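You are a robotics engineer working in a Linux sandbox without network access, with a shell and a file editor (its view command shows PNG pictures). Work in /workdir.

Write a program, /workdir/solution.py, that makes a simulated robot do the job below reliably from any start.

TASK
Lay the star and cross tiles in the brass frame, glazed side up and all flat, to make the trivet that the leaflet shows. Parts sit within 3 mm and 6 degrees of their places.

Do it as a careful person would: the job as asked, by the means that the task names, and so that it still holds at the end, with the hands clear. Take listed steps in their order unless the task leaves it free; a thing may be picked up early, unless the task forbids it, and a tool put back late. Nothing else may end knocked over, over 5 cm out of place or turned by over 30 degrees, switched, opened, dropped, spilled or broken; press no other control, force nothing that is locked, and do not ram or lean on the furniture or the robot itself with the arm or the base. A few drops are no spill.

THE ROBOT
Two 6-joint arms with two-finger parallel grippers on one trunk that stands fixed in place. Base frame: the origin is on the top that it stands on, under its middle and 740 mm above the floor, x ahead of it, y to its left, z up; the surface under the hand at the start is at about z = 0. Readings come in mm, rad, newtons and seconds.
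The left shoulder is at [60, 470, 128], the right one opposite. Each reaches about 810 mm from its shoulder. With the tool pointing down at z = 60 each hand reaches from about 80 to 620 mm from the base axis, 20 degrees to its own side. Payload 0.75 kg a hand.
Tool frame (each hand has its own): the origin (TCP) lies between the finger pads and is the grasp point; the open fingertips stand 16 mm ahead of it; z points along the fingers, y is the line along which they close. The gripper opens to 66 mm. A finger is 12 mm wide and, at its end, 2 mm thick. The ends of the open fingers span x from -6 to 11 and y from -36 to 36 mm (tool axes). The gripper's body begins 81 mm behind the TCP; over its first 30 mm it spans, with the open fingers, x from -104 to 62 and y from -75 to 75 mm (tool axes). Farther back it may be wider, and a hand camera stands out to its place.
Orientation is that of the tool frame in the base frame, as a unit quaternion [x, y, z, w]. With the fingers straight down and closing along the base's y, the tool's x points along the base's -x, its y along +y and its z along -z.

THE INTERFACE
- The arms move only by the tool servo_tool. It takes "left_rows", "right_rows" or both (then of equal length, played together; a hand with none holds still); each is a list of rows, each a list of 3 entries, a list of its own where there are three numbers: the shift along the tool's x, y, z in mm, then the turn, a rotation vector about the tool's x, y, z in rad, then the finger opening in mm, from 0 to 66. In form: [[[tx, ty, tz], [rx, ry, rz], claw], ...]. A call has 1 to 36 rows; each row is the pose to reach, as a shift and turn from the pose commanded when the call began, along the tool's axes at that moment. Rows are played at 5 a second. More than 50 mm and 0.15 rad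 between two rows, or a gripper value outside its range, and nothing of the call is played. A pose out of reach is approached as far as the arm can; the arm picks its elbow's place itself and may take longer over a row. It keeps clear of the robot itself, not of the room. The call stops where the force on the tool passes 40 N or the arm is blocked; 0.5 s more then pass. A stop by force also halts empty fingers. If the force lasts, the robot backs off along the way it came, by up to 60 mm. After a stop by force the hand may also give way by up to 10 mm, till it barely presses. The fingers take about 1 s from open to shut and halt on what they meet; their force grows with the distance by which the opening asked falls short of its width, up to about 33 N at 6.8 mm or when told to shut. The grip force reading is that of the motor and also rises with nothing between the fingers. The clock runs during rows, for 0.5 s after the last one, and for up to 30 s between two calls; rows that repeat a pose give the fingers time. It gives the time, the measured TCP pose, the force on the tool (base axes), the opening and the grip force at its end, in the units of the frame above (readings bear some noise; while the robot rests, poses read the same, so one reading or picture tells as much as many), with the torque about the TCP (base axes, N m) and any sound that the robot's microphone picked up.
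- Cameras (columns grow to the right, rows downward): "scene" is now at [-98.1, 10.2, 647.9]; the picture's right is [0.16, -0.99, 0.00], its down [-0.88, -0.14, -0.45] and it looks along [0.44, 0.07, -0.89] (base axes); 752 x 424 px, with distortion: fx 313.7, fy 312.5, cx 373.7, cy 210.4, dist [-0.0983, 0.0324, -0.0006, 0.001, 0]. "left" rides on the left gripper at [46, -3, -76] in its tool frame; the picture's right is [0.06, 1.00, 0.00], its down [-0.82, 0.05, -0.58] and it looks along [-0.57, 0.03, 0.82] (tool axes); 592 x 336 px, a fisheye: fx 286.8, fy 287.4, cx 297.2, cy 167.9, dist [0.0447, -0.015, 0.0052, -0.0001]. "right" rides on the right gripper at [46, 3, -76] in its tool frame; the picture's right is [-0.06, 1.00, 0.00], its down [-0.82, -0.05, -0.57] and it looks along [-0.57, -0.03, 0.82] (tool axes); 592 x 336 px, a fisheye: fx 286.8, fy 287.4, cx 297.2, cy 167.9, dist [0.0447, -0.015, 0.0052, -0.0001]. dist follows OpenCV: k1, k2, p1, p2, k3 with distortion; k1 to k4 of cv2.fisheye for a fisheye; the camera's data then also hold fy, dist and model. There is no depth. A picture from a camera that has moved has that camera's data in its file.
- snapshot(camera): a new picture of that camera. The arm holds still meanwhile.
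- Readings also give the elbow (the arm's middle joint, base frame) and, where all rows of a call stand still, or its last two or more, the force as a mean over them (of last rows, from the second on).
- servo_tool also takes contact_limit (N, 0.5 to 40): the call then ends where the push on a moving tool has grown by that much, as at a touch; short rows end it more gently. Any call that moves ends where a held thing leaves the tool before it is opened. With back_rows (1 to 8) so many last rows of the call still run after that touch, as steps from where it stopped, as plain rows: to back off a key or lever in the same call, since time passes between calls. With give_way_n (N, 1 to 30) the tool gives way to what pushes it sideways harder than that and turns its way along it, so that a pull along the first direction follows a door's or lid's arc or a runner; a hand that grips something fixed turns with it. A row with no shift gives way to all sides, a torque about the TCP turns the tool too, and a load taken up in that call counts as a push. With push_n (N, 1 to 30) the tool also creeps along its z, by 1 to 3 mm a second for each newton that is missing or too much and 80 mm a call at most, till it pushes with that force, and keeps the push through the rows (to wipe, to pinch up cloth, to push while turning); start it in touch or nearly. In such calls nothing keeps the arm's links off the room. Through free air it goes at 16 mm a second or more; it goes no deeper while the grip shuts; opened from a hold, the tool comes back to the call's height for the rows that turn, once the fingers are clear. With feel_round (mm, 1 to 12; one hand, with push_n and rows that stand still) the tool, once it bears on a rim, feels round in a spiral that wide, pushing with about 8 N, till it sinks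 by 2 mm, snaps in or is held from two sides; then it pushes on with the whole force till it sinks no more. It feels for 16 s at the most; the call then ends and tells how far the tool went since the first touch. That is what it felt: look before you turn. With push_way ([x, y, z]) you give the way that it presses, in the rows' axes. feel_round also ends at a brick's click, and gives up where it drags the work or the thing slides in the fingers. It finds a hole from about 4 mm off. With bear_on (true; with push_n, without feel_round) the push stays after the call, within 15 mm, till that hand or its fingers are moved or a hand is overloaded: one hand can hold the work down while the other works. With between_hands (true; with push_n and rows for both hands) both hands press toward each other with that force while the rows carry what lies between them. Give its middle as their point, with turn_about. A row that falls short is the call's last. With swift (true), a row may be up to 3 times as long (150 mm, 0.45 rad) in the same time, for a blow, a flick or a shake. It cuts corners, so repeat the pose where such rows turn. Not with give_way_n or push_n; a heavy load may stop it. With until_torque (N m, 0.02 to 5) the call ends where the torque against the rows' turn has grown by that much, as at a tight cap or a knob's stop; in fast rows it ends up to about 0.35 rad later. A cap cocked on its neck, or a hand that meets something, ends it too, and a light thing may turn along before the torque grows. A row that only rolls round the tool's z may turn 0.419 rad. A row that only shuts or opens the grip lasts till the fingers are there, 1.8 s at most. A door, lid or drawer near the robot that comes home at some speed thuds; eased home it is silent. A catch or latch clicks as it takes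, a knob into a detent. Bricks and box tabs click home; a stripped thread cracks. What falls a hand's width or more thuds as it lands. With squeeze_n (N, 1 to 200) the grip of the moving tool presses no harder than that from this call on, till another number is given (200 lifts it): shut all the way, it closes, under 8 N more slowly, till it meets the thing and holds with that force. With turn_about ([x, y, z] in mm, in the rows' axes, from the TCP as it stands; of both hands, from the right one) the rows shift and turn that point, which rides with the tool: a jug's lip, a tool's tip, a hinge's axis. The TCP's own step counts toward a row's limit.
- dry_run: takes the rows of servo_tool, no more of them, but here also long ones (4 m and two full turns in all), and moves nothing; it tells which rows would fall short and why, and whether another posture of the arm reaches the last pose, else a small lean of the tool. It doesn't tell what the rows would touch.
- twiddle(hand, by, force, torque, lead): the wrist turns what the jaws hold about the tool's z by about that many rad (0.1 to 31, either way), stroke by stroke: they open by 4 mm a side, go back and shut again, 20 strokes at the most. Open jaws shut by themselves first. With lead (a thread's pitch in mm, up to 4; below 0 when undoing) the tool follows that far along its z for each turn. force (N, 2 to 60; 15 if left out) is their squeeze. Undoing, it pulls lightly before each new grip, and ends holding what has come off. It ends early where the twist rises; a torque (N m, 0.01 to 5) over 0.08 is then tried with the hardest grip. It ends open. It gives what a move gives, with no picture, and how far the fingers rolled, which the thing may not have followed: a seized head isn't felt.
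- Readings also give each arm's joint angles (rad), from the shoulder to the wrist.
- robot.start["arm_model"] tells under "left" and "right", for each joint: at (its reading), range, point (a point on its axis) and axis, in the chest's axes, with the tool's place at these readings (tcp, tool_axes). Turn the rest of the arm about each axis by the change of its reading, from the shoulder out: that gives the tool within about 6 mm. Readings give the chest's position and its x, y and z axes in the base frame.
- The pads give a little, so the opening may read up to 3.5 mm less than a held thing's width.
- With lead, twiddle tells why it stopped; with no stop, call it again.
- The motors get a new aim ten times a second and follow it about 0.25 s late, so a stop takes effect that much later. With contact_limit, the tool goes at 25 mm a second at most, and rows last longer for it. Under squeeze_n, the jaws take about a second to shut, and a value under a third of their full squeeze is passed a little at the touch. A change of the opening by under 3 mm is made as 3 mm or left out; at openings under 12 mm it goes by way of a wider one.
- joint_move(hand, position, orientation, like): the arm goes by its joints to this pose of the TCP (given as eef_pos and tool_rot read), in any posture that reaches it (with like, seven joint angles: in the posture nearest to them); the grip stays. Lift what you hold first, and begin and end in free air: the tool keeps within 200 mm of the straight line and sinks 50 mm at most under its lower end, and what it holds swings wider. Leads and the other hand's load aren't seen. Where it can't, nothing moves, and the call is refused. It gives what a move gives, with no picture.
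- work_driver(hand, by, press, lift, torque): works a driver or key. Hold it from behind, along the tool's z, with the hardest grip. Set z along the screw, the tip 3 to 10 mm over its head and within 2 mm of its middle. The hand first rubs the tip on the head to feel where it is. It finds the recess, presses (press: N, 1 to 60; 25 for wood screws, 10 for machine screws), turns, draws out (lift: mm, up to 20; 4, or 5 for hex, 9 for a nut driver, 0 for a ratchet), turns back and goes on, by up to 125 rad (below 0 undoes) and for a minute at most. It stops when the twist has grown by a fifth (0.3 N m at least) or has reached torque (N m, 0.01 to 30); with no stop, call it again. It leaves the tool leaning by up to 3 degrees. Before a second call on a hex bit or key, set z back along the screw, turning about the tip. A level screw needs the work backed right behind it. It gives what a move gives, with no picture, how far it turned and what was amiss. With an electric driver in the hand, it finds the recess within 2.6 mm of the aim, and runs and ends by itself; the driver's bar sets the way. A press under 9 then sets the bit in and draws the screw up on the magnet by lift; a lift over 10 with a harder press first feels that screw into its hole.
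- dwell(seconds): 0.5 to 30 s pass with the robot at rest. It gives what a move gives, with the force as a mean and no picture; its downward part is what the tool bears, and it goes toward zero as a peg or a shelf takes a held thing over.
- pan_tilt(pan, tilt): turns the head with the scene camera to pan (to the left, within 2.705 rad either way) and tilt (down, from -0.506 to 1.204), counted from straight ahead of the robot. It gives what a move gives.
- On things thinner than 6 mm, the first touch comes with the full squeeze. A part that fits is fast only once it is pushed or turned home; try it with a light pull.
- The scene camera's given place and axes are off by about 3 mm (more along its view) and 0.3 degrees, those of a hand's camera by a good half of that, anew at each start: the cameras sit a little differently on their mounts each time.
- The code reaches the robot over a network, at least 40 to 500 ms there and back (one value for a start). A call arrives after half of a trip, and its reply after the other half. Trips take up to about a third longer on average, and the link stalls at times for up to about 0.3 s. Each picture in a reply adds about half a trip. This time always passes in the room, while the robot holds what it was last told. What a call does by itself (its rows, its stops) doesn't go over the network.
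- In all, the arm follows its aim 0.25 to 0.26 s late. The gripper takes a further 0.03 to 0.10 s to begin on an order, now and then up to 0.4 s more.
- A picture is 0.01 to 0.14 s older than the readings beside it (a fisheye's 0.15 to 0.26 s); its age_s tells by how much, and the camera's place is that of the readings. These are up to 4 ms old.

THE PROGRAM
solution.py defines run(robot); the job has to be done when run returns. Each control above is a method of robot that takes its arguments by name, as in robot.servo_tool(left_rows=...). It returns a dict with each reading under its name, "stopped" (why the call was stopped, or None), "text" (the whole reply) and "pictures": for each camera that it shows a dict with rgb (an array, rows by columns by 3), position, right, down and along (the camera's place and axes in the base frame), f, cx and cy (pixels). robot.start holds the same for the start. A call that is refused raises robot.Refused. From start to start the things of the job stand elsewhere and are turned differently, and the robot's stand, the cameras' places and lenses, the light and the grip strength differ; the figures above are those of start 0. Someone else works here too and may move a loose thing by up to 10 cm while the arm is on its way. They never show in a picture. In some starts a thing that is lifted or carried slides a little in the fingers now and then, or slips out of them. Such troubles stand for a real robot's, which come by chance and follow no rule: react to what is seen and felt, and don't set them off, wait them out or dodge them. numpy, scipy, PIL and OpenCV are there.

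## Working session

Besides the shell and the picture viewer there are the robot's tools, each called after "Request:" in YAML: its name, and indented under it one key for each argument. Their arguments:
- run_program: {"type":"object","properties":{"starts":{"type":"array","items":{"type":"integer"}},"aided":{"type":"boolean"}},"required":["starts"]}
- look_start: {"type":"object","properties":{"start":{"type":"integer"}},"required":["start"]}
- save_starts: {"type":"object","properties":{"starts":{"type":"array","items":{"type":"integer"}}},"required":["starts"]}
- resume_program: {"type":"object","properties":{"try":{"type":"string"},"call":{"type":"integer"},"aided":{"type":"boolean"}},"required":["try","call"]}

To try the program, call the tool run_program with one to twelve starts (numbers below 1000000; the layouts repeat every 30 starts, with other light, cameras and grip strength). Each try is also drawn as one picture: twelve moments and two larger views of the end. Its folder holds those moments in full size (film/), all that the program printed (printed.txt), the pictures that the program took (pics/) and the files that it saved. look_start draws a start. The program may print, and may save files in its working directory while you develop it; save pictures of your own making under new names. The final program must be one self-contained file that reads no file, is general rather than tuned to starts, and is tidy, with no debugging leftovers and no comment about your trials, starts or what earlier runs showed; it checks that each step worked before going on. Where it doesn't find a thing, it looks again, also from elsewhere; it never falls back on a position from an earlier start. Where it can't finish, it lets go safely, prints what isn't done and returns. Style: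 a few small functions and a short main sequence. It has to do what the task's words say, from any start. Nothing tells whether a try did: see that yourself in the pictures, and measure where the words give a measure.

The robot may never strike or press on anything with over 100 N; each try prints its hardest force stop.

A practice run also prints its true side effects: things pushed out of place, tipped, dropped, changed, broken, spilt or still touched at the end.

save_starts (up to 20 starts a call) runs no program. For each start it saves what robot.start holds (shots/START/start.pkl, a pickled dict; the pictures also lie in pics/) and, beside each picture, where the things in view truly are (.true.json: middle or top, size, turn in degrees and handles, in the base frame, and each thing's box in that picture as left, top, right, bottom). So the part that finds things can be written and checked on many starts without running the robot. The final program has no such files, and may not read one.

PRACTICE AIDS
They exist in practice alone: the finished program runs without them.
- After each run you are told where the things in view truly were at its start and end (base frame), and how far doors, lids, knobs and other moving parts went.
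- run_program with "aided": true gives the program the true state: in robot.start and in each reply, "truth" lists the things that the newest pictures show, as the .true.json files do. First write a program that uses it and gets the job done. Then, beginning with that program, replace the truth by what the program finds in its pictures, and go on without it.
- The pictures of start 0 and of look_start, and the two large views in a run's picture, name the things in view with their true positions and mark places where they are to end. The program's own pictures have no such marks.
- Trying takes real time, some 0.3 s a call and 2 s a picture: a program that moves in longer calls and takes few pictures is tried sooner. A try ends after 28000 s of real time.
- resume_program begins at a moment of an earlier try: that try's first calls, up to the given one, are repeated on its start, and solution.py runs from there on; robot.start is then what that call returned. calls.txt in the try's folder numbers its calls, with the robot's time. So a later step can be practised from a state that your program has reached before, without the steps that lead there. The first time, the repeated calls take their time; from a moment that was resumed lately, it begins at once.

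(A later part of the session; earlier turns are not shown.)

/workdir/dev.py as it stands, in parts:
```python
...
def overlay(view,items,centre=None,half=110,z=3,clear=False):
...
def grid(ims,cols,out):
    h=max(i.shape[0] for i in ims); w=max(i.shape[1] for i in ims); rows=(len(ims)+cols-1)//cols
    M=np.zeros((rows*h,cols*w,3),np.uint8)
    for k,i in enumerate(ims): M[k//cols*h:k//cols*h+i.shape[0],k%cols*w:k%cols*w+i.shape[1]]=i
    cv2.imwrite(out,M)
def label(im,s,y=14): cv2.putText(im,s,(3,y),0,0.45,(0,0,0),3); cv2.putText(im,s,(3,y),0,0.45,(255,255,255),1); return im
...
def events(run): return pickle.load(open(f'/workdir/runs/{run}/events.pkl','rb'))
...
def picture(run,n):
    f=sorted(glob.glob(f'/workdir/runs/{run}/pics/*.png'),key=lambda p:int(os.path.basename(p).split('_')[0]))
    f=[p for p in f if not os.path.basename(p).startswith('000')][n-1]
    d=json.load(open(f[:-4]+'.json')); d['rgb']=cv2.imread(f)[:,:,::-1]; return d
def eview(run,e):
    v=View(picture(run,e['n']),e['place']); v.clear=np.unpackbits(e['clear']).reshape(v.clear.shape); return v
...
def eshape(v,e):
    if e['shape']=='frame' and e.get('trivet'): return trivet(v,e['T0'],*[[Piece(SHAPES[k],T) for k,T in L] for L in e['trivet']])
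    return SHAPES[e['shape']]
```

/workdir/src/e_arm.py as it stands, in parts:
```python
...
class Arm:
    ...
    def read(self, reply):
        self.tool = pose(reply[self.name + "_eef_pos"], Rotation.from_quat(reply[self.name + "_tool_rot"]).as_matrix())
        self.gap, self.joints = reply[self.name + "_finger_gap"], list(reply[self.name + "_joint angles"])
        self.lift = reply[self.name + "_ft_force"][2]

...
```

Request:
run_program:
  starts: [12,27,42,57,60,62,64,65,66,69,70,74]
  aided: true

```text
start 12: the program ran to its end; ended at 2776 s after 1058 calls; force stops 0; side effects: none; picture: runs/027_start12/film.png
truly, at the start (base frame, mm): brass trivet frame middle [537.0, -32.0, 10.0], turned -83.0 degrees; black corner tile middle [465.0, -413.0, 16.0], turned -159.0 degrees; teal edge tile middle [441.0, -326.0, 16.0], turned 120.0 degrees; blue star tile middle [612.0, -419.0, 16.0], turned -164.0 degrees; black corner tile middle [419.0, 147.0, 7.0], turned 145.0 degrees; teal edge tile middle [630.0, 246.0, 16.0], turned -122.0 degrees; white star tile middle [608.0, -303.0, 16.0], turned 96.0 degrees; black corner tile middle [523.0, -252.0, 16.0], turned 140.0 degrees; teal edge tile middle [437.0, -167.0, 12.0], turned -84.0 degrees; blue star tile middle [678.0, 120.0, 13.0], turned 14.0 degrees; black corner tile middle [586.0, 118.0, 16.0], turned -102.0 degrees; teal edge tile middle [435.0, 380.0, 11.0], turned 13.0 degrees; white star tile middle [616.0, 386.0, 14.0], turned 27.0 degrees; yellow cross tile middle [609.0, -206.0, 16.0], turned 99.0 degrees; trivet leaflet middle [270.0, -35.0, 133.0], turned 91.0 degrees; brown felt board middle [556.0, -302.0, 5.0], turned 89.0 degrees
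truly, at the end (base frame, mm): brass trivet frame middle [481.0, -29.0, 10.0], turned -89.0 degrees; black corner tile middle [433.0, -79.0, 16.0], turned 1.0 degrees; teal edge tile middle [531.0, -27.0, 16.0], turned 91.0 degrees; blue star tile middle [516.0, -62.0, 16.0], turned -89.0 degrees; black corner tile middle [430.0, 20.0, 16.0], turned -87.0 degrees; teal edge tile middle [431.0, -30.0, 16.0], turned -90.0 degrees; white star tile middle [449.0, -61.0, 16.0], turned 136.0 degrees; black corner tile middle [532.0, -78.0, 16.0], turned 91.0 degrees; teal edge tile middle [484.0, -79.0, 16.0], turned 1.0 degrees; blue star tile middle [448.0, 3.0, 16.0], turned -133.0 degrees; black corner tile middle [530.0, 22.0, 16.0], turned -179.0 degrees; teal edge tile middle [481.0, 21.0, 16.0], turned -178.0 degrees; white star tile middle [514.0, 6.0, 16.0], turned -88.0 degrees; yellow cross tile middle [482.0, -28.0, 16.0], turned 92.0 degrees; brown felt board middle [556.0, -302.0, 5.0], turned 89.0 degrees
Looked again 1 x because the hand doesn't come to rest where it should.
Looked again 1 x because the fingers didn't close on the blue star tile as they should.
The trivet is laid.

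start 27: the program ran to its end; ended at 3801 s after 1416 calls; force stops 0; side effects: none; picture: runs/027_start27/film.png
truly, at the start (base frame, mm): brass trivet frame middle [645.0, -21.0, 10.0], turned -19.0 degrees; black corner tile middle [446.0, -232.0, 13.0], turned -8.0 degrees; teal edge tile middle [506.0, -306.0, 16.0], turned 159.0 degrees; blue star tile middle [644.0, -444.0, 16.0], turned -92.0 degrees; black corner tile middle [543.0, 179.0, 16.0], turned -98.0 degrees; teal edge tile middle [423.0, 264.0, 16.0], turned -75.0 degrees; white star tile middle [433.0, -411.0, 16.0], turned -131.0 degrees; black corner tile middle [429.0, -303.0, 0.0], turned 80.0 degrees; teal edge tile middle [495.0, -165.0, 16.0], turned 65.0 degrees; blue star tile middle [633.0, 138.0, 16.0], turned 155.0 degrees; black corner tile middle [416.0, 188.0, 16.0], turned -119.0 degrees; teal edge tile middle [619.0, 239.0, 16.0], turned 154.0 degrees; white star tile middle [607.0, 332.0, 16.0], turned 111.0 degrees; yellow cross tile middle [674.0, -342.0, 13.0], turned -73.0 degrees; trivet leaflet middle [268.0, 20.0, 133.0], turned 91.0 degrees; brown felt board middle [553.0, -306.0, 5.0], turned 82.0 degrees
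truly, at the end (base frame, mm): brass trivet frame middle [470.0, 6.0, 10.0], turned 0.0 degrees; black corner tile middle [419.0, -45.0, 16.0], turned 0.0 degrees; teal edge tile middle [468.0, -45.0, 16.0], turned 0.0 degrees; blue star tile middle [501.0, -28.0, 16.0], turned -45.0 degrees; black corner tile middle [419.0, 56.0, 16.0], turned -91.0 degrees; teal edge tile middle [419.0, 6.0, 16.0], turned -90.0 degrees; white star tile middle [436.0, -27.0, 16.0], turned 134.0 degrees; black corner tile middle [520.0, -45.0, 16.0], turned 90.0 degrees; teal edge tile middle [518.0, 4.0, 16.0], turned 92.0 degrees; blue star tile middle [436.0, 39.0, 16.0], turned 90.0 degrees; black corner tile middle [521.0, 54.0, 16.0], turned 180.0 degrees; teal edge tile middle [469.0, 56.0, 16.0], turned 180.0 degrees; white star tile middle [501.0, 38.0, 16.0], turned 90.0 degrees; yellow cross tile middle [664.0, -355.0, 14.0], turned -70.0 degrees; brown felt board middle [552.0, -306.0, 5.0], turned 82.0 degrees
TIME UP

start 42: the program ran to its end; ended at 3806 s after 1263 calls; force stops 0; side effects: none; picture: runs/027_start42/film.png
truly, at the start (base frame, mm): brass trivet frame middle [537.0, -32.0, 10.0], turned -83.0 degrees; black corner tile middle [465.0, -413.0, 16.0], turned -159.0 degrees; teal edge tile middle [441.0, -326.0, 16.0], turned 120.0 degrees; blue star tile middle [612.0, -419.0, 16.0], turned -164.0 degrees; black corner tile middle [419.0, 147.0, 7.0], turned 145.0 degrees; teal edge tile middle [630.0, 246.0, 16.0], turned -122.0 degrees; white star tile middle [608.0, -303.0, 16.0], turned 96.0 degrees; black corner tile middle [523.0, -252.0, 16.0], turned 140.0 degrees; teal edge tile middle [437.0, -167.0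, 12.0], turned -84.0 degrees; blue star tile middle [678.0, 120.0, 13.0], turned 14.0 degrees; black corner tile middle [586.0, 118.0, 16.0], turned -102.0 degrees; teal edge tile middle [435.0, 380.0, 11.0], turned 13.0 degrees; white star tile middle [616.0, 386.0, 14.0], turned 27.0 degrees; yellow cross tile middle [609.0, -206.0, 16.0], turned 99.0 degrees; trivet leaflet middle [270.0, -35.0, 133.0], turned 91.0 degrees; red felt board middle [555.0, 235.0, 5.0], turned 90.0 degrees
truly, at the end (base frame, mm): brass trivet frame middle [475.0, -30.0, 10.0], turned -87.0 degrees; black corner tile middle [526.0, -78.0, 16.0], turned 95.0 degrees; teal edge tile middle [478.0, -80.0, 16.0], turned 2.0 degrees; blue star tile middle [612.0, -419.0, 16.0], turned -164.0 degrees; black corner tile middle [428.0, 12.0, 16.0], turned -94.0 degrees; teal edge tile middle [443.0, 499.0, 7.0], turned -138.0 degrees; white star tile middle [579.0, -499.0, 7.0], turned 69.0 degrees; black corner tile middle [428.0, -82.0, 16.0], turned 5.0 degrees; teal edge tile middle [340.0, -452.0, 7.0], turned -89.0 degrees; blue star tile middle [678.0, 120.0, 13.0], turned 14.0 degrees; black corner tile middle [521.0, 22.0, 16.0], turned -179.0 degrees; teal edge tile middle [474.0, 19.0, 16.0], turned -175.0 degrees; white star tile middle [617.0, 386.0, 14.0], turned 28.0 degrees; yellow cross tile middle [609.0, -206.0, 16.0], turned 99.0 degrees; red felt board middle [556.0, 235.0, 5.0], turned 90.0 degrees; trivet leaflet middle [270.0, -35.0, 133.0], turned 91.0 degrees
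TIME UP

start 57: the program ran to its end; ended at 3804 s after 1389 calls; force stops 0; side effects: none; picture: runs/027_start57/film.png
truly, at the start (base frame, mm): brass trivet frame middle [645.0, -21.0, 10.0], turned -19.0 degrees; black corner tile middle [446.0, -232.0, 13.0], turned -8.0 degrees; teal edge tile middle [506.0, -306.0, 16.0], turned 159.0 degrees; black corner tile middle [543.0, 179.0, 16.0], turned -98.0 degrees; teal edge tile middle [423.0, 264.0, 16.0], turned -75.0 degrees; white star tile middle [433.0, -411.0, 16.0], turned -131.0 degrees; black corner tile middle [429.0, -303.0, 0.0], turned 80.0 degrees; teal edge tile middle [495.0, -165.0, 16.0], turned 65.0 degrees; blue star tile middle [633.0, 138.0, 16.0], turned 155.0 degrees; black corner tile middle [416.0, 188.0, 16.0], turned -119.0 degrees; teal edge tile middle [619.0, 239.0, 16.0], turned 154.0 degrees; white star tile middle [607.0, 332.0, 16.0], turned 111.0 degrees; yellow cross tile middle [674.0, -342.0, 13.0], turned -73.0 degrees; trivet leaflet middle [268.0, 20.0, 133.0], turned 91.0 degrees; red felt board middle [555.0, 235.0, 5.0], turned 90.0 degrees; brown felt board middle [553.0, -306.0, 5.0], turned 82.0 degrees
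truly, at the end (base frame, mm): brass trivet frame middle [645.0, -21.0, 10.0], turned -19.0 degrees; black corner tile middle [446.0, -232.0, 13.0], turned -8.0 degrees; teal edge tile middle [486.0, -361.0, 16.0], turned 158.0 degrees; blue star tile middle [644.0, -444.0, 16.0], turned -92.0 degrees; black corner tile middle [543.0, 179.0, 16.0], turned -98.0 degrees; teal edge tile middle [344.0, 408.0, 7.0], turned -174.0 degrees; white star tile middle [433.0, -411.0, 16.0], turned -131.0 degrees; black corner tile middle [343.0, -365.0, 7.0], turned 76.0 degrees; teal edge tile middle [495.0, -165.0, 16.0], turned 65.0 degrees; blue star tile middle [633.0, 138.0, 16.0], turned 155.0 degrees; black corner tile middle [429.0, 432.0, 7.0], turned -173.0 degrees; teal edge tile middle [619.0, 239.0, 16.0], turned 154.0 degrees; white star tile middle [607.0, 332.0, 16.0], turned 111.0 degrees; yellow cross tile middle [674.0, -342.0, 13.0], turned -73.0 degrees; brown felt board middle [553.0, -306.0, 5.0], turned 82.0 degrees; trivet leaflet middle [268.0, 20.0, 133.0], turned 91.0 degrees
TIME UP

start 60: the program ran to its end; ended at 1578 s after 674 calls; force stops 0; side effects: none; picture: runs/027_start60/film.png
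truly, at the start (base frame, mm): brass trivet frame middle [215.0, -23.0, 10.0], turned -96.0 degrees; black corner tile middle [284.0, 281.0, 16.0], turned 90.0 degrees; teal edge tile middle [348.0, 289.0, 16.0], turned 10.0 degrees; blue star tile middle [190.0, 324.0, 16.0], turned -118.0 degrees; black corner tile middle [357.0, -213.0, 16.0], turned -78.0 degrees; teal edge tile middle [339.0, -307.0, 16.0], turned -147.0 degrees; white star tile middle [313.0, 192.0, 16.0], turned -173.0 degrees; black corner tile middle [391.0, 235.0, 16.0], turned -60.0 degrees; teal edge tile middle [412.0, 152.0, 16.0], turned 154.0 degrees; blue star tile middle [403.0, -438.0, 16.0], turned -39.0 degrees; black corner tile middle [257.0, -185.0, 16.0], turned -153.0 degrees; teal edge tile middle [422.0, -301.0, 16.0], turned -72.0 degrees; white star tile middle [251.0, -323.0, 16.0], turned 73.0 degrees; yellow cross tile middle [233.0, 120.0, 16.0], turned -74.0 degrees; red felt board middle [326.0, -311.0, 5.0], turned -93.0 degrees; trivet leaflet middle [571.0, 0.0, 133.0], turned -89.0 degrees
truly, at the end (base frame, mm): brass trivet frame middle [215.0, -23.0, 10.0], turned -96.0 degrees; black corner tile middle [270.0, 22.0, 16.0], turned 174.0 degrees; teal edge tile middle [219.0, 27.0, 16.0], turned 174.0 degrees; blue star tile middle [185.0, 14.0, 16.0], turned -141.0 degrees; black corner tile middle [161.0, -68.0, 16.0], turned -7.0 degrees; teal edge tile middle [265.0, -28.0, 16.0], turned 84.0 degrees; white star tile middle [251.0, 6.0, 16.0], turned 174.0 degrees; black corner tile middle [170.0, 32.0, 16.0], turned -96.0 degrees; teal edge tile middle [166.0, -18.0, 16.0], turned -96.0 degrees; blue star tile middle [245.0, -59.0, 16.0],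 turned 40.0 degrees; black corner tile middle [261.0, -77.0, 16.0], turned 84.0 degrees; teal edge tile middle [209.0, -73.0, 16.0], turned -6.0 degrees; white star tile middle [178.0, -52.0, 16.0], turned -6.0 degrees; yellow cross tile middle [214.0, -22.0, 16.0], turned -96.0 degrees; red felt board middle [326.0, -311.0, 5.0], turned -93.0 degrees; brown felt board middle [301.0, 239.0, 5.0], turned -80.0 degrees
Looked again 3 x because test drop.
The trivet is laid.

start 62: the program ran to its end; ended at 1648 s after 639 calls; force stops 0; side effects: none; picture: runs/027_start62/film.png
truly, at the start (base frame, mm): brass trivet frame middle [260.0, -30.0, 10.0], turned -88.0 degrees; black corner tile middle [396.0, 390.0, 16.0], turned -1.0 degrees; teal edge tile middle [416.0, 276.0, 11.0], turned -40.0 degrees; blue star tile middle [255.0, 400.0, 13.0], turned -175.0 degrees; black corner tile middle [396.0, -175.0, 16.0], turned -3.0 degrees; teal edge tile middle [259.0, -185.0, 16.0], turned 5.0 degrees; white star tile middle [195.0, 241.0, 16.0], turned 166.0 degrees; black corner tile middle [351.0, 200.0, 16.0], turned 31.0 degrees; teal edge tile middle [300.0, 113.0, 16.0], turned 115.0 degrees; blue star tile middle [169.0, -211.0, 13.0], turned -102.0 degrees; black corner tile middle [315.0, -250.0, 16.0], turned 117.0 degrees; teal edge tile middle [228.0, -336.0, 16.0], turned 165.0 degrees; white star tile middle [226.0, -430.0, 14.0], turned 122.0 degrees; yellow cross tile middle [193.0, 123.0, 16.0], turned -139.0 degrees; brown felt board middle [295.0, 245.0, 5.0], turned -90.0 degrees; trivet leaflet middle [575.0, 10.0, 133.0], turned -92.0 degrees
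truly, at the end (base frame, mm): brass trivet frame middle [260.0, -30.0, 10.0], turned -88.0 degrees; black corner tile middle [308.0, 21.0, 16.0], turned -179.0 degrees; teal edge tile middle [210.0, -30.0, 16.0], turned -87.0 degrees; blue star tile middle [225.0, 3.0, 16.0], turned 137.0 degrees; black corner tile middle [212.0, -82.0, 16.0], turned 3.0 degrees; teal edge tile middle [309.0, -30.0, 16.0], turned 92.0 degrees; white star tile middle [292.0, 4.0, 16.0], turned 136.0 degrees; black corner tile middle [207.0, 18.0, 16.0], turned -86.0 degrees; teal edge tile middle [259.0, 20.0, 16.0], turned -178.0 degrees; blue star tile middle [294.0, -63.0, 16.0], turned -134.0 degrees; black corner tile middle [312.0, -78.0, 16.0], turned 92.0 degrees; teal edge tile middle [261.0, -80.0, 16.0], turned 2.0 degrees; white star tile middle [228.0, -64.0, 16.0], turned -178.0 degrees; yellow cross tile middle [259.0, -30.0, 16.0], turned 2.0 degrees; red felt board middle [290.0, -285.0, 5.0], turned -92.0 degrees; brown felt board middle [295.0, 245.0, 5.0], turned -90.0 degrees
Looked again 3 x because test drop.
The trivet is laid.

start 64: the program ran to its end; ended at 1946 s after 785 calls; force stops 0; side effects: none; picture: runs/027_start64/film.png
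truly, at the start (base frame, mm): brass trivet frame middle [261.0, -25.0, 10.0], turned -83.0 degrees; black corner tile middle [362.0, 392.0, 16.0], turned 79.0 degrees; teal edge tile middle [385.0, 244.0, 16.0], turned -105.0 degrees; blue star tile middle [243.0, 342.0, 16.0], turned -90.0 degrees; black corner tile middle [428.0, -322.0, 7.0], turned -31.0 degrees; teal edge tile middle [426.0, -231.0, 7.0], turned -92.0 degrees; white star tile middle [243.0, 245.0, 16.0], turned -83.0 degrees; black corner tile middle [236.0, 410.0, 7.0], turned 62.0 degrees; teal edge tile middle [406.0, 149.0, 16.0], turned -10.0 degrees; blue star tile middle [406.0, -434.0, 13.0], turned 11.0 degrees; black corner tile middle [383.0, -155.0, 16.0], turned -155.0 degrees; teal edge tile middle [276.0, -429.0, 14.0], turned -54.0 degrees; white star tile middle [258.0, -182.0, 16.0], turned 175.0 degrees; yellow cross tile middle [214.0, 154.0, 16.0], turned -19.0 degrees; red felt board middle [290.0, -280.0, 5.0], turned -91.0 degrees; brown felt board middle [295.0, 245.0, 5.0], turned -90.0 degrees
truly, at the end (base frame, mm): brass trivet frame middle [261.0, -25.0, 10.0], turned -83.0 degrees; black corner tile middle [204.0, 18.0, 16.0], turned -82.0 degrees; teal edge tile middle [211.0, -31.0, 16.0], turned -82.0 degrees; blue star tile middle [223.0, 5.0, 16.0], turned -128.0 degrees; black corner tile middle [217.0, -81.0, 16.0], turned 7.0 degrees; teal edge tile middle [267.0, -74.0, 16.0], turned 7.0 degrees; white star tile middle [288.0, 11.0, 16.0], turned -82.0 degrees; black corner tile middle [304.0, 31.0, 16.0], turned -173.0 degrees; teal edge tile middle [253.0, 24.0, 16.0], turned -173.0 degrees; blue star tile middle [297.0, -54.0, 16.0], turned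 97.0 degrees; black corner tile middle [318.0, -69.0, 16.0], turned 97.0 degrees; teal edge tile middle [310.0, -18.0, 16.0], turned 98.0 degrees; white star tile middle [231.0, -62.0, 16.0], turned -173.0 degrees; yellow cross tile middle [259.0, -25.0, 16.0], turned 7.0 degrees; red felt board middle [290.0, -280.0, 5.0], turned -91.0 degrees; brown felt board middle [295.0, 245.0, 5.0], turned -90.0 degrees
Looked again 3 x because test drop.
Looked again 1 x because the edge tile isn't where it was.
Looked again 1 x because the frame isn't where it was.
The trivet is laid.

start 65: the program ran to its end; ended at 3801 s after 1098 calls; force stops 0; side effects: none; picture: runs/027_start65/film.png
truly, at the start (base frame, mm): brass trivet frame middle [346.0, -43.0, 10.0], turned -92.0 degrees; black corner tile middle [196.0, 310.0, 16.0], turned 161.0 degrees; teal edge tile middle [363.0, 273.0, 16.0], turned -2.0 degrees; blue star tile middle [204.0, 393.0, 13.0], turned -51.0 degrees; black corner tile middle [315.0, -323.0, 16.0], turned 179.0 degrees; teal edge tile middle [383.0, -316.0, 16.0], turned -127.0 degrees; white star tile middle [220.0, 232.0, 16.0], turned 15.0 degrees; black corner tile middle [421.0, 229.0, 16.0], turned -97.0 degrees; teal edge tile middle [402.0, 96.0, 16.0], turned 143.0 degrees; blue star tile middle [220.0, -289.0, 16.0], turned -50.0 degrees; black corner tile middle [241.0, -197.0, 16.0], turned -65.0 degrees; teal edge tile middle [378.0, -176.0, 16.0], turned -48.0 degrees; white star tile middle [262.0, -432.0, 14.0], turned -154.0 degrees; yellow cross tile middle [208.0, 131.0, 16.0], turned -34.0 degrees; red felt board middle [295.0, -285.0, 5.0], turned -90.0 degrees; brown felt board middle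 [307.0, 235.0, 5.0], turned -92.0 degrees
truly, at the end (base frame, mm): brass trivet frame middle [346.0, -43.0, 10.0], turned -93.0 degrees; black corner tile middle [298.0, 8.0, 16.0], turned -92.0 degrees; teal edge tile middle [363.0, 273.0, 16.0], turned -2.0 degrees; blue star tile middle [204.0, 393.0, 13.0], turned -51.0 degrees; black corner tile middle [230.0, -94.0, 7.0], turned -27.0 degrees; teal edge tile middle [384.0, -39.0, 20.0], turned 56.0 degrees; white star tile middle [220.0, 232.0, 16.0], turned 15.0 degrees; black corner tile middle [399.0, 4.0, 16.0], turned 178.0 degrees; teal edge tile middle [402.0, 96.0, 16.0], turned 143.0 degrees; blue star tile middle [220.0, -289.0, 16.0], turned -50.0 degrees; black corner tile middle [295.0, -91.0, 16.0], turned 0.0 degrees; teal edge tile middle [378.0, -176.0, 16.0], turned -48.0 degrees; white star tile middle [262.0, -432.0, 14.0], turned -154.0 degrees; yellow cross tile middle [208.0, 131.0, 16.0], turned -34.0 degrees; red felt board middle [295.0, -285.0, 5.0], turned -90.0 degrees; trivet leaflet middle [561.0, 17.0, 133.0], turned -93.0 degrees
TIME UP

start 66: the program ran to its end; ended at 1908 s after 737 calls; force stops 0; side effects: none; picture: runs/027_start66/film.png
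truly, at the start (base frame, mm): brass trivet frame middle [265.0, -38.0, 10.0], turned -89.0 degrees; black corner tile middle [321.0, 228.0, 16.0], turned -74.0 degrees; teal edge tile middle [266.0, 283.0, 16.0], turned -103.0 degrees; blue star tile middle [168.0, 351.0, 13.0], turned 57.0 degrees; black corner tile middle [384.0, -159.0, 16.0], turned -162.0 degrees; teal edge tile middle [351.0, -312.0, 16.0], turned 45.0 degrees; white star tile middle [330.0, 397.0, 15.0], turned -156.0 degrees; black corner tile middle [264.0, 140.0, 16.0], turned 32.0 degrees; teal edge tile middle [411.0, 204.0, 11.0], turned -21.0 degrees; blue star tile middle [240.0, -344.0, 16.0], turned 44.0 degrees; black corner tile middle [231.0, -437.0, 12.0], turned -84.0 degrees; teal edge tile middle [333.0, -418.0, 16.0], turned 110.0 degrees; white star tile middle [224.0, -194.0, 16.0], turned 172.0 degrees; yellow cross tile middle [181.0, 131.0, 16.0], turned 118.0 degrees; brown felt board middle [290.0, 254.0, 5.0], turned -91.0 degrees; trivet leaflet middle [576.0, -63.0, 133.0], turned -92.0 degrees
truly, at the end (base frame, mm): brass trivet frame middle [265.0, -38.0, 10.0], turned -89.0 degrees; black corner tile middle [215.0, 12.0, 16.0], turned -89.0 degrees; teal edge tile middle [315.0, -38.0, 16.0], turned 90.0 degrees; blue star tile middle [232.0, -4.0, 16.0], turned -44.0 degrees; black corner tile middle [315.0, -86.0, 16.0], turned 91.0 degrees; teal edge tile middle [266.0, -87.0, 16.0], turned 1.0 degrees; white star tile middle [297.0, -4.0, 16.0], turned 135.0 degrees; black corner tile middle [315.0, 13.0, 16.0], turned -180.0 degrees; teal edge tile middle [215.0, -38.0, 16.0], turned -89.0 degrees; blue star tile middle [298.0, -70.0, 16.0],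 turned 91.0 degrees; black corner tile middle [216.0, -88.0, 16.0], turned 1.0 degrees; teal edge tile middle [264.0, 13.0, 16.0], turned -179.0 degrees; white star tile middle [232.0, -71.0, 16.0], turned -180.0 degrees; yellow cross tile middle [264.0, -38.0, 16.0], turned 180.0 degrees; red felt board middle [295.0, -285.0, 5.0], turned -90.0 degrees; brown felt board middle [290.0, 254.0, 5.0], turned -91.0 degrees
Looked again 3 x because test drop.
Looked again 1 x because the hand doesn't come to rest where it should.
The trivet is laid.

start 69: the program ran to its end; ended at 2359 s after 845 calls; force stops 0; side effects: none; picture: runs/027_start69/film.png
truly, at the start (base frame, mm): brass trivet frame middle [257.0, -12.0, 10.0], turned 101.0 degrees; black corner tile middle [409.0, 399.0, 7.0], turned -6.0 degrees; teal edge tile middle [373.0, 284.0, 16.0], turned 162.0 degrees; blue star tile middle [180.0, 356.0, 16.0], turned -78.0 degrees; black corner tile middle [166.0, -158.0, 11.0], turned 92.0 degrees; teal edge tile middle [365.0, -242.0, 16.0], turned 68.0 degrees; white star tile middle [225.0, 253.0, 16.0], turned -84.0 degrees; black corner tile middle [265.0, 318.0, 16.0], turned -2.0 degrees; teal edge tile middle [304.0, 151.0, 16.0], turned -104.0 degrees; blue star tile middle [378.0, -430.0, 13.0], turned -108.0 degrees; black corner tile middle [341.0, -167.0, 16.0], turned 131.0 degrees; teal edge tile middle [263.0, -184.0, 16.0], turned -58.0 degrees; white star tile middle [179.0, -234.0, 15.0], turned 4.0 degrees; yellow cross tile middle [306.0, 400.0, 14.0], turned -172.0 degrees; red felt board middle [294.0, -277.0, 5.0], turned -89.0 degrees; brown felt board middle [277.0, 253.0, 5.0], turned -91.0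 degrees
truly, at the end (base frame, mm): brass trivet frame middle [257.0, -12.0, 10.0], turned 101.0 degrees; black corner tile middle [198.0, 28.0, 16.0], turned -79.0 degrees; teal edge tile middle [306.0, -4.0, 16.0], turned 101.0 degrees; blue star tile middle [217.0, 15.0, 16.0], turned -79.0 degrees; black corner tile middle [217.0, -72.0, 16.0], turned 11.0 degrees; teal edge tile middle [208.0, -21.0, 16.0], turned -79.0 degrees; white star tile middle [283.0, 28.0, 16.0], turned -170.0 degrees; black corner tile middle [296.0, 47.0, 16.0], turned -168.0 degrees; teal edge tile middle [248.0, 38.0, 16.0], turned -168.0 degrees; blue star tile middle [296.0, -39.0, 16.0], turned -34.0 degrees; black corner tile middle [315.0, -51.0, 16.0], turned 101.0 degrees; teal edge tile middle [267.0, -61.0, 16.0], turned 11.0 degrees; white star tile middle [230.0, -51.0, 16.0], turned 56.0 degrees; yellow cross tile middle [256.0, -11.0, 16.0], turned 102.0 degrees; red felt board middle [294.0, -277.0, 5.0], turned -89.0 degrees; brown felt board middle [277.0, 253.0, 5.0], turned -91.0 degrees
Looked again 3 x because test drop.
Looked again 1 x because the left arm didn't get there: stopped in row 19 (left hand): the held thing left the tool; the commanded pose is now the measured one.
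Looked again 1 x because the left arm didn't get there: stopped in row 18 (left hand): the held thing left the tool; the commanded pose is now the measured one.
Looked again 1 x because the right arm didn't get there: stopped in row 9 (right hand): the held thing left the tool; the commanded pose is now the measured one.
Looked again 1 x because the hand doesn't come to rest where it should.
The trivet is laid.

start 70: the program ran to its end; ended at 1986 s after 745 calls; force stops 0; side effects: none; picture: runs/027_start70/film.png
truly, at the start (base frame, mm): brass trivet frame middle [250.0, -13.0, 10.0], turned -83.0 degrees; black corner tile middle [341.0, 291.0, 16.0], turned 94.0 degrees; teal edge tile middle [346.0, 396.0, 12.0], turned 1.0 degrees; blue star tile middle [242.0, 381.0, 16.0], turned -44.0 degrees; black corner tile middle [283.0, -194.0, 16.0], turned 137.0 degrees; teal edge tile middle [424.0, -364.0, 14.0], turned -2.0 degrees; white star tile middle [222.0, 262.0, 16.0], turned 85.0 degrees; black corner tile middle [390.0, 203.0, 16.0], turned 2.0 degrees; teal edge tile middle [403.0, 116.0, 16.0], turned -129.0 degrees; blue star tile middle [191.0, -276.0, 14.0], turned -58.0 degrees; black corner tile middle [420.0, -126.0, 7.0], turned 35.0 degrees; teal edge tile middle [213.0, -174.0, 16.0], turned -123.0 degrees; white star tile middle [351.0, -435.0, 16.0], turned -169.0 degrees; yellow cross tile middle [285.0, 141.0, 16.0], turned -42.0 degrees; brown felt board middle [295.0, 245.0, 5.0], turned -90.0 degrees; trivet leaflet middle [571.0, 66.0, 133.0], turned -93.0 degrees
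truly, at the end (base frame, mm): brass trivet frame middle [250.0, -13.0, 10.0], turned -83.0 degrees; black corner tile middle [195.0, 32.0, 16.0], turned -82.0 degrees; teal edge tile middle [244.0, 37.0, 16.0], turned -173.0 degrees; blue star tile middle [214.0, 16.0, 16.0], turned -84.0 degrees; black corner tile middle [307.0, -57.0, 16.0], turned 97.0 degrees; teal edge tile middle [256.0, -62.0, 16.0], turned 7.0 degrees; white star tile middle [278.0, 24.0, 16.0], turned 51.0 degrees; black corner tile middle [294.0, 43.0, 16.0], turned -173.0 degrees; teal edge tile middle [201.0, -18.0, 16.0], turned -85.0 degrees; blue star tile middle [286.0, -42.0, 16.0], turned -83.0 degrees; black corner tile middle [207.0, -69.0, 16.0], turned 9.0 degrees; teal edge tile middle [298.0, -7.0, 16.0], turned 97.0 degrees; white star tile middle [221.0, -49.0, 16.0], turned -83.0 degrees; yellow cross tile middle [249.0, -13.0, 16.0], turned 6.0 degrees; red felt board middle [309.0, -297.0, 5.0], turned -93.0 degrees; brown felt board middle [295.0, 245.0, 5.0], turned -90.0 degrees
Looked again 3 x because test drop.
Looked again 1 x because the left arm didn't get there: stopped in row 14 (left hand): the held thing left the tool; the commanded pose is now the measured one.
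The trivet is laid.

start 74: the program ran to its end; ended at 2244 s after 814 calls; force stops 0; side effects: none; picture: runs/027_start74/film.png
truly, at the start (base frame, mm): brass trivet frame middle [252.0, -15.0, 10.0], turned 110.0 degrees; black corner tile middle [309.0, 244.0, 16.0], turned -83.0 degrees; teal edge tile middle [415.0, 254.0, 14.0], turned 13.0 degrees; blue star tile middle [260.0, 345.0, 16.0], turned 109.0 degrees; black corner tile middle [267.0, -175.0, 16.0], turned -28.0 degrees; teal edge tile middle [338.0, -303.0, 16.0], turned -8.0 degrees; white star tile middle [243.0, 245.0, 16.0], turned -83.0 degrees; black corner tile middle [176.0, 137.0, 13.0], turned 2.0 degrees; teal edge tile middle [374.0, 157.0, 16.0], turned -147.0 degrees; blue star tile middle [240.0, -317.0, 16.0], turned 10.0 degrees; black corner tile middle [429.0, -251.0, 7.0], turned -73.0 degrees; teal edge tile middle [421.0, -144.0, 10.0], turned -124.0 degrees; white star tile middle [262.0, -420.0, 16.0], turned -59.0 degrees; yellow cross tile middle [243.0, 148.0, 16.0], turned -80.0 degrees; trivet leaflet middle [560.0, -20.0, 133.0], turned -90.0 degrees; red felt board middle [295.0, -285.0, 5.0], turned -90.0 degrees
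truly, at the end (base frame, mm): brass trivet frame middle [252.0, -16.0, 10.0], turned 110.0 degrees; black corner tile middle [189.0, 16.0, 16.0], turned -71.0 degrees; teal edge tile middle [298.0, 1.0, 16.0], turned 112.0 degrees; blue star tile middle [210.0, 5.0, 16.0], turned 109.0 degrees; black corner tile middle [317.0, -46.0, 16.0], turned 110.0 degrees; teal edge tile middle [269.0, -62.0, 16.0], turned 20.0 degrees; white star tile middle [271.0, 27.0, 16.0], turned -70.0 degrees; black corner tile middle [281.0, 49.0, 16.0], turned -160.0 degrees; teal edge tile middle [235.0, 32.0, 16.0], turned -160.0 degrees; blue star tile middle [294.0, -36.0, 16.0], turned 20.0 degrees; black corner tile middle [221.0, -78.0, 16.0], turned 20.0 degrees; teal edge tile middle [205.0, -32.0, 16.0], turned -70.0 degrees; white star tile middle [232.0, -57.0, 16.0], turned 20.0 degrees; yellow cross tile middle [252.0, -15.0, 16.0], turned 19.0 degrees; red felt board middle [295.0, -285.0, 5.0], turned -90.0 degrees; brown felt board middle [295.0, 245.0, 5.0], turned -90.0 degrees
Looked again 1 x because the corner tile isn't where it was.
Looked again 3 x because test drop.
Looked again 1 x because the right arm didn't get there: stopped in row 8 (right hand): the held thing left the tool; the commanded pose is now the measured one.
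Looked again 1 x because the left arm didn't get there: stopped in row 13 (left hand): the held thing left the tool; the commanded pose is now the measured one.
The trivet is laid.
```

```bash
cd /workdir; ls runs/027_start65 | head; G='TAKE|LAY|SETBACK|SET DOWN|TOPPLE|NUDGE|CHECK|ADOPT|PICK OFF|SLIDE|DRAW|DROP|ODD|recog'; grep -E "$G" runs/027_start65/trace.txt | sed -E 's/^ *([0-9]+) c[0-9]+ /\1 /' | cut -c1-170 | awk '$1>400' | head -70
```

```text
calls.txt
events.pkl
film
film.png
pics
printed.txt
solution.py
trace.txt
411 p52 LAY 3 held off [-0.1 -2.4  2.6] [-3.8  0.7 -0.5]
441 p57 TAKE left corner [417.6 230.8  14.9] tilt 0 lean 8 w 8.7 open 22.7 cost 1.0
468 p62 LAY 2 held off [-1.4  0.1 -0.1] [-0.9  1.2 -0.1]
497 p67 NUDGE 2 [ 3.4  1.9 -0.3] [-0.  -0.  -0.8]
560 p81 NUDGE 2 [-0.6  7.3  0.2] [0.1 0.  0.3]
588 p86 SETBACK the frame isn't where it was
611 p87   ODD []
611 p87 CHECK 2
627 p89 NUDGE 2 [-1.   7.2 -0. ] [ 0.  -0.   0.4]
693 p103 TAKE right edge [ 378.6 -315.6   15.7] tilt 3 lean 0 w 18.3 open 32.3 cost 0.2
743 p108 DROP edge 5 high [404.8 -46.6  75. ]
745 p108 SETBACK test drop
767 p109   ODD [('teal ed', [390, -31, 23])]
777 p110   recog 1 [405.3 -46.8  13. ] ('edge', array([383.6, -35.7,  33.2]), 75) share 0.18 0.1s
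785 p111   recog 2 [405.3 -46.8  13. ] ('edge', array([388.8, -32.9,  29.7]), 86) share 0.48 0.4s
798 p112   recog 3 [405.3 -46.8  13. ] ('edge', array([386.7, -37.3,  25.5]), 73) share 0.36 0.9s
808 p113   ODD [('teal ed', [390, -31, 23])]
816 p114   recog 1 [ 370. -422.   13.] ('white star', array([ 358.2, -421.2,   11. ]), 86) share 0.04 0.1s
824 p115   recog 2 [ 370. -422.   13.] ('corner', array([ 393.7, -409.1,   15.2]), 170) share 0.16 0.4s
839 p116   recog 3 [ 370. -422.   13.] ('corner', array([ 385. , -401.9,   12.1]), 169) share 0.13 1.0s
850 p117   ODD [('teal ed', [390, -31, 23])]
858 p118   recog 1 [ 202. -422.   13.] ('white star', array([ 209.6, -422.5,   17.9]), 84) share 0.12 0.1s
867 p119   recog 2 [ 202. -422.   13.] ('corner', array([ 203.4, -399. ,   11.1]), 172) share 0.22 0.3s
883 p120   recog 3 [ 202. -422.   13.] ('corner', array([ 194. , -400.9,   13.1]), 176) share 0.17 0.9s
893 p121   ODD [('teal ed', [390, -31, 23])]
902 p122   recog 1 [200. 300.  13.] ('white star', array([192.5, 292.5,   8.8]), 80) share 0.09 0.1s
911 p123   recog 2 [200. 300.  13.] ('white star', array([193. , 295.4,   6.7]), 75) share 0.07 0.4s
926 p124   recog 3 [200. 300.  13.] ('corner', array([215.5, 266.7,  17.7]), 165) share 0.17 1.0s
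938 p125   ODD [('teal ed', [390, -31, 23])]
948 p126   recog 1 [328. -58.  13.] ('edge', array([379. , -43.4,  30.3]), 87) share 0.22 0.1s
956 p127   recog 2 [328. -58.  13.] ('corner', array([295.1, -89.9,  31.9]), 24) share 0.17 0.4s
971 p128   recog 3 [328. -58.  13.] ('corner', array([289.4, -84. ,  26.6]), 26) share 0.19 0.9s
981 p129   ODD [('teal ed', [390, -31, 23])]
991 p130   recog 1 [360. -14.  13.] ('edge', array([389.4,   7.9,  20.2]), 170) share 0.09 0.1s
997 p131   recog 2 [360. -14.  13.] ('corner', array([389.6,   2.5,  17.4]), 171) share 0.19 0.4s
1006 p132   recog 3 [360. -14.  13.] ('corner', array([389.3,  -7.8,  19.7]), 169) share 0.19 0.9s
1017 p133   ODD [('teal ed', [390, -31, 23])]
1026 p134   recog 1 [306.  -8.  13.] ('edge', array([277.7,   9.4,  16.9]), 87) share 0.32 0.1s
1032 p135   recog 2 [306.  -8.  13.] ('corner', array([308. ,  16.5,  25. ]), 89) share 0.15 0.5s
1042 p136   recog 3 [306.  -8.  13.] ('corner', array([298.8,   0.2,   8.1]), 1) share 0.34 0.9s
1052 p137   ODD [('teal ed', [390, -31, 23])]
1062 p138   recog 1 [372. -90.  13.] ('edge', array([ 389.6, -116.4,    3.6]), 174) share 0.27 0.1s
1070 p139   recog 2 [372. -90.  13.] ('corner', array([381.8, -96.2,  -2.1]), 174) share 0.61 0.4s
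1070 p140 ADOPT True strays 1
1081 p141   recog 1 [290. -90.  13.] ('corner', array([ 293.9, -118.4,   -3.1]), 84) share 0.37 0.1s
1089 p142   recog 2 [290. -90.  13.] ('corner', array([281.6, -94.8,   8.2]), 36) share 0.43 0.4s
1104 p143   recog 3 [290. -90.  13.] ('corner', array([289.8, -98. ,  13.8]), 3) share 0.72 1.1s
1104 p144 ADOPT True strays 2
1115 p145   recog 1 [402.   6.  13.] ('corner', array([400.2, -26.3,  19. ]), 97) share 0.24 0.1s
1121 p146   recog 2 [402.   6.  13.] ('corner', array([398.9,  14.2,  11.7]), 32) share 0.28 0.4s
1130 p147   recog 3 [402.   6.  13.] ('corner', array([402.5,  -1.8,  11.2]), 29) share 0.27 1.0s
1141 p148   ODD [('teal ed', [390, -31, 23])]
1150 p149   recog 1 [372. -88.  13.] ('corner', array([ 383. , -102.6,   30.9]), 5) share 0.44 0.1s
1159 p150   recog 2 [372. -88.  13.] ('corner', array([392.6, -97.7,  25.2]), 5) share 0.47 0.4s
1173 p151   recog 3 [372. -88.  13.] ('corner', array([ 386. , -101.3,   15.1]), 3) share 0.52 0.9s
1173 p152 ADOPT True strays 3
1184 p153   recog 1 [290. -90.  13.] ('blue star', array([268. , -94.1,  18.6]), 88) share 0.21 0.1s
1192 p154   recog 2 [290. -90.  13.] ('corner', array([ 279.1, -110.4,    8.8]), 68) share 0.33 0.4s
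1207 p155   recog 3 [290. -90.  13.] ('edge', array([273. , -94.4,  -0.7]), 65) share 0.30 0.9s
1217 p156   ODD [('teal ed', [390, -31, 23])]
1227 p157   recog 1 [372. -88.  13.] ('edge', array([ 381.1, -116. ,   -0.2]), 72) share 0.42 0.1s
1235 p158   recog 2 [372. -88.  13.] ('white star', array([ 370.1, -119.7,  -14.6]), 90) share 0.32 0.4s
1250 p159   recog 3 [372. -88.  13.] ('edge', array([ 402.5, -103.5,   15.7]), 170) share 0.19 1.0s
1260 p160   ODD [('teal ed', [390, -31, 23])]
1270 p161   recog 1 [280. -46.  13.] ('blue star', array([274.9, -20.1,  24.8]), 85) share 0.22 0.1s
1278 p162   recog 2 [280. -46.  13.] ('corner', array([255.5, -60.4,  23.2]), 165) share 0.13 0.5s
1293 p163   recog 3 [280. -46.  13.] ('edge', array([278.3, -30.6,   6.7]), 175) share 0.07 1.1s
1304 p164   ODD [('teal ed', [390, -31, 23])]
1314 p165   recog 1 [ 370. -134.   13.] ('corner', array([ 382.3, -122.9,   24.3]), 79) share 0.23 0.1s
1322 p166   recog 2 [ 370. -134.   13.] ('corner', array([ 382.4, -159.1,    3.8]), 170) share 0.26 0.4s
```

```bash
cd /workdir && export OMP_NUM_THREADS=1 OPENBLAS_NUM_THREADS=1 && cat > /tmp/v1.py <<'E'
exec(open('/workdir/dev.py').read())
run=sys.argv[1]; ns=[int(a) for a in sys.argv[2:]]
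E=events(run); ims=[]
for n in ns:
    es=[e for e in E if e['n']==n and e['kind'] in('reloc','recog')]
    if es:
        v=eview(run,es[0]); 
        last={}
        for e in es: last[(e['shape'],tuple((e.get('T0',e['T'])[:2,3]/25).round()))]=e
        im=overlay(v,[(eshape(eview(run,e),e),e['T']) for e in last.values()],None,0,1,False)
        ims.append(label(im,'p%d '%n+' '.join('%s %.2f'%(e['shape'],e['share']) for e in last.values())))
    else:
        im=picture(run,n)['rgb'][:,:,::-1]; ims.append(label(cv2.resize(im,(592,336)),'p%d'%n))
grid(ims,2 if len(ims)<5 else 3,'/workdir/v/a.png')
E
python3 /tmp/v1.py 027_start65 110 111 112 126 139 143 && awk '$1>=468 && $1<=700' runs/027_start65/trace.txt | grep -E "NUDGE|push|seat|miss|SETBACK|reloc frame" | sed -E 's/^ *([0-9]+) c[0-9]+ /\1 /' | cut -c1-120 | head -90
```

```text
474 p63   reloc frame share 0.64 len 1998 moved [-1.5 -4.   3.9] [ 0.4 -0.6 -0.1] 0.9s
479 p64   reloc frame share 0.65 len 2148 moved [ 1.3 -0.  -0. ] [-0.2  0.1  0.2] 0.4s
483 p65   reloc frame share 0.68 len 2271 moved [ 0.9 -0.2 -0. ] [-0.2  0.2  0.1] 0.4s
483 p65   miss [ 0.9 15.2] release 2.5 drift [4.6 0.5 0. ]
487 p66   reloc frame share 0.66 len 2427 moved [ 0.9 -0.2  0. ] [-0.1  0.1 -0. ] 0.3s
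487 p66   miss [ 1.4 -0.7] release 2.0 drift [4.9 0.1 0. ]
497 p67   reloc frame share 0.71 len 3165 moved [-2.1  0.4 -0.3] [-0.2  0.1 -0.2] 0.7s
497 p67   seat 2 True [ 3.4  1.9 -0.3] [-0.  -0.  -0.8]
497 p67 NUDGE 2 [ 3.4  1.9 -0.3] [-0.  -0.  -0.8]
508 p68   reloc frame share 0.57 len 2086 moved [ 0.6 -0.5 -1.6] [-0.2  0.7  0.2] 1.5s
508 p68   reloc frame share 0.57 len 2086 moved [ 0.6 -0.5 -1.6] [-0.2  0.7  0.2] 4.6s
508 p68   seat 2 True [3.1 2.  0. ] [-0.  -0.  -0.9]
519 p69   reloc frame share 0.63 len 1375 moved [ 0.3 -0.2  0.3] [-0.3 -0.4  0.1] 0.9s
519 p69   seat 2 True [ 3.1  2.1 -0. ] [-0.  -0.  -0.9]
524 p70   reloc frame share 0.51 len 1384 moved [ 0.8 -0.1  1.1] [ 0.1  0.1 -0. ] 0.3s
524 p70   seat 2 True [ 3.1  2.2 -0. ] [-0.  -0.  -1.1]
528 p71   reloc frame share 0.50 len 1463 moved [ 1.2 -0.2  0.2] [ 0.2  0.2 -0. ] 0.3s
528 p71   seat 2 True [ 3.5  2.2 -0. ] [ 0.   0.  -0.9]
528 p71   miss [1.7 9.1] release 2.0 drift [ 4.  -1.3  0. ]
532 p72   reloc frame share 0.47 len 1279 moved [ 0.6 -0.   0.2] [-0.2 -0.5  0.2] 0.2s
532 p72   seat 2 False [ 3.5  2.2 -0. ] [ 0.   0.  -0.9]
532 p72   miss [1.1 0.2] release 2.0 drift [ 3.9 -0.7  0. ]
534 p72   push [-0. -0. -4.] moved [ 1.3 -0.7 -0.6] F [-1.8  2.2  5.4]
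534 p73   reloc frame share 0.46 len 1196 moved [ 0.1  0.1 -0.5] [0.3 0.1 0. ] 0.2s
534 p73   seat 2 False [ 3.5  2.2 -0. ] [ 0.   0.  -0.9]
537 p73   push [ 1.7  1.1 -0.1] moved [-0.  -0.1 -0. ] F [-2.6  2.7  6.3]
537 p74   reloc frame share 0.49 len 1195 moved [ 0.1  0.1 -0.3] [ 0.3  0.5 -0.2] 0.2s
537 p74   seat 2 False [ 3.5  2.2 -0. ] [ 0.   0.  -0.9]
540 p74   push [ 1.7  1.1 -0.1] moved [ 0.1 -0.1  0. ] F [-2.3  2.8  6.8]
540 p75   reloc frame share 0.48 len 1209 moved [ 0.1 -0.1  0.1] [-0.1 -0.   0. ] 0.2s
540 p75   seat 2 False [ 3.5  2.2 -0. ] [ 0.   0.  -0.9]
542 p75   push [ 1.7  1.1 -0.1] moved [-0. -0.  0.] F [-4.   3.1  8.1]
542 p76   reloc frame share 0.46 len 1223 moved [-0.  -0.1  0.3] [-0.3 -0.3  0.2] 0.2s
542 p76   seat 2 False [ 3.5  2.2 -0. ] [ 0.   0.  -0.9]
545 p76   push [ 1.7  1.1 -0.1] moved [ 0.2 -0.1 -0. ] F [-3.2  2.1  8.2]
545 p77   reloc frame share 0.47 len 1246 moved [-0.  -0.1  0. ] [-0.   0.1  0. ] 0.2s
545 p77   seat 2 False [ 3.5  2.2 -0. ] [ 0.   0.  -0.9]
547 p77   push [ 1.7  1.1 -0.1] moved [ 0.1  0.  -0. ] F [-3.4  0.8  9.5]
547 p78   reloc frame share 0.46 len 1246 moved [-0.2  0.1 -0.1] [ 0.1 -0.  -0.2] 0.2s
547 p78   seat 2 False [ 3.5  2.2 -0. ] [ 0.   0.  -0.9]
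550 p78   push [ 1.7  1.1 -0.1] moved [ 1.4  0.8 -0.1] F [-3.8  2.7  6.6]
550 p79   reloc frame share 0.48 len 1094 moved [-0.7 -1.1  0.7] [-0.2  0.2 -0.1] 0.2s
550 p79   seat 2 False [ 3.5  2.2 -0. ] [ 0.   0.  -0.9]
552 p79   push [ 1.7  1.1 -0.1] moved [ 2.6  2.3 -1.5] F [-3.8  1.5  6.3]
552 p80   reloc frame share 0.51 len 1001 moved [ 1.   0.8 -0.2] [-0.1 -0.3  0.2] 0.1s
552 p80   seat 2 False [ 3.5  2.2 -0. ] [ 0.   0.  -0.9]
560 p81   reloc frame share 0.56 len 1873 moved [-3.1 -0.2 -0.3] [ 0.2  0.6 -0.6] 0.4s
560 p81   seat 2 True [-0.6  7.3  0.2] [0.1 0.  0.3]
560 p81 NUDGE 2 [-0.6  7.3  0.2] [0.1 0.  0.3]
564 p82   reloc frame share 0.55 len 2022 moved [-0.2  0.9 -1.1] [-0.1 -0.1  0.2] 1.1s
564 p82   reloc frame share 0.55 len 2022 moved [-0.2  0.9 -1.1] [-0.1 -0.1  0.2] 3.3s
564 p82   seat 2 True [-0.8  7.3 -0. ] [ 0.  -0.   0.5]
573 p83   reloc frame share 0.59 len 1384 moved [-0.3  0.2  0. ] [-0.  -0.4  0.1] 0.8s
573 p83   reloc frame share 0.59 len 1384 moved [-0.3  0.2  0. ] [-0.  -0.4  0.1] 2.8s
573 p83   seat 2 True [-0.8  7.3 -0. ] [-0.  -0.   0.1]
580 p84   reloc frame share 0.49 len 1062 moved [ 0.4 -1.   1.6] [ 0.1  0.2 -0.1] 0.3s
580 p84   seat 2 True [-0.7  7.5 -0. ] [ 0.  -0.   0.2]
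584 p85   reloc frame share 0.47 len 873 moved [ 0.8 -0.1 -0.1] [-0. -0.  0.] 0.2s
584 p85   seat 2 True [-0.8  7.5 -0. ] [-0.  -0.   0.2]
584 p85   miss [ 1.6 11.9] release 2.0 drift [ 3.5 -4.   0. ]
588 p86   reloc frame share 0.38 len 728 moved [ 0.7 -0.9  0.8] [2.  0.8 1.3] 0.2s
588 p86   reloc frame share 0.38 len 728 moved [ 0.7 -0.9  0.8] [2.  0.8 1.3] 1.5s
588 p86 SETBACK the frame isn't where it was
621 p88   reloc frame share 0.76 len 2265 moved [-0.4 -4.4  0.5] [ 0.3  3.6 -1. ] 1.3s
627 p89   reloc frame share 0.76 len 2125 moved [2.  1.6 2.8] [-0.1 -0.1 -0.2] 1.2s
627 p89   seat 2 True [-1.   7.2 -0. ] [ 0.  -0.   0.4]
627 p89 NUDGE 2 [-1.   7.2 -0. ] [ 0.  -0.   0.4]
632 p90   reloc frame share 0.79 len 1948 moved [ 1.9 -0.5 -1.7] [ 0.3  0.1 -0.4] 1.0s
632 p90   seat 2 True [-1.   7.1 -0. ] [-0.  -0.   0.3]
638 p91   reloc frame share 0.80 len 1716 moved [ 0.  -0.1 -0.2] [-0.1  0.   0. ] 0.9s
638 p91   seat 2 True [-1.   7.2 -0. ] [ 0.  -0.   0.3]
642 p92   reloc frame share 0.76 len 1688 moved [0.9 0.8 1.6] [0.1 0.1 0.2] 0.3s
642 p92   seat 2 True [-1.   7.3 -0. ] [-0.   0.   0.2]
646 p93   reloc frame share 0.75 len 1723 moved [ 1.1  0.  -0.2] [0.5 0.1 0. ] 0.3s
646 p93   seat 2 True [-0.9  7.1 -0. ] [0.  0.  0.4]
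646 p93   miss [ 1.1 12. ] release 2.0 drift [4.6 2.5 0. ]
650 p94   reloc frame share 0.71 len 1737 moved [ 0.6 -0.2 -0.2] [0.4 0.  0. ] 0.2s
650 p94   seat 2 True [-0.9  6.8 -0. ] [-0.   0.   0.2]
650 p94   miss [1.4 0.8] release 2.0 drift [4.8 2.1 0. ]
653 p94   push [-0. -0. -4.] moved [ 0.7  0.9 -0.1] F [-1.8 -2.4 11.7]
653 p95   reloc frame share 0.70 len 1729 moved [ 0.1  0.2 -0.1] [ 0.  -0.1 -0.1] 0.2s
653 p95   seat 2 True [-0.9  6.5 -0. ] [ 0.  -0.   0.4]
656 p95   push [-0.1  2.   0.1] moved [0.  0.1 0.1] F [-5.4 -7.4  8.6]
656 p96   reloc frame share 0.68 len 1743 moved [ 0.1 -0.2  0.2] [-0.1 -0.   0.1] 0.2s
656 p96   seat 2 True [-0.9  6.4 -0. ] [0.  0.  0.4]
659 p96   push [-0.1  2.   0.1] moved [ 0.6  1.8 -0.2] F [-4.6 -6.9  7.7]
659 p97   reloc frame share 0.72 len 1718 moved [ 0.  -0.2 -0.2] [0.  0.1 0.1] 0.2s
659 p97   seat 2 True [-0.9  4.8 -0.1] [-0.   0.   0.4]
662 p97   push [-0.2  2.   0.1] moved [0.6 2.  0. ] F [-5.2 -6.1  8.2]
662 p98   reloc frame share 0.74 len 1698 moved [ 0.1  0.2 -0. ] [ 0. -0.  0.] 0.2s
```

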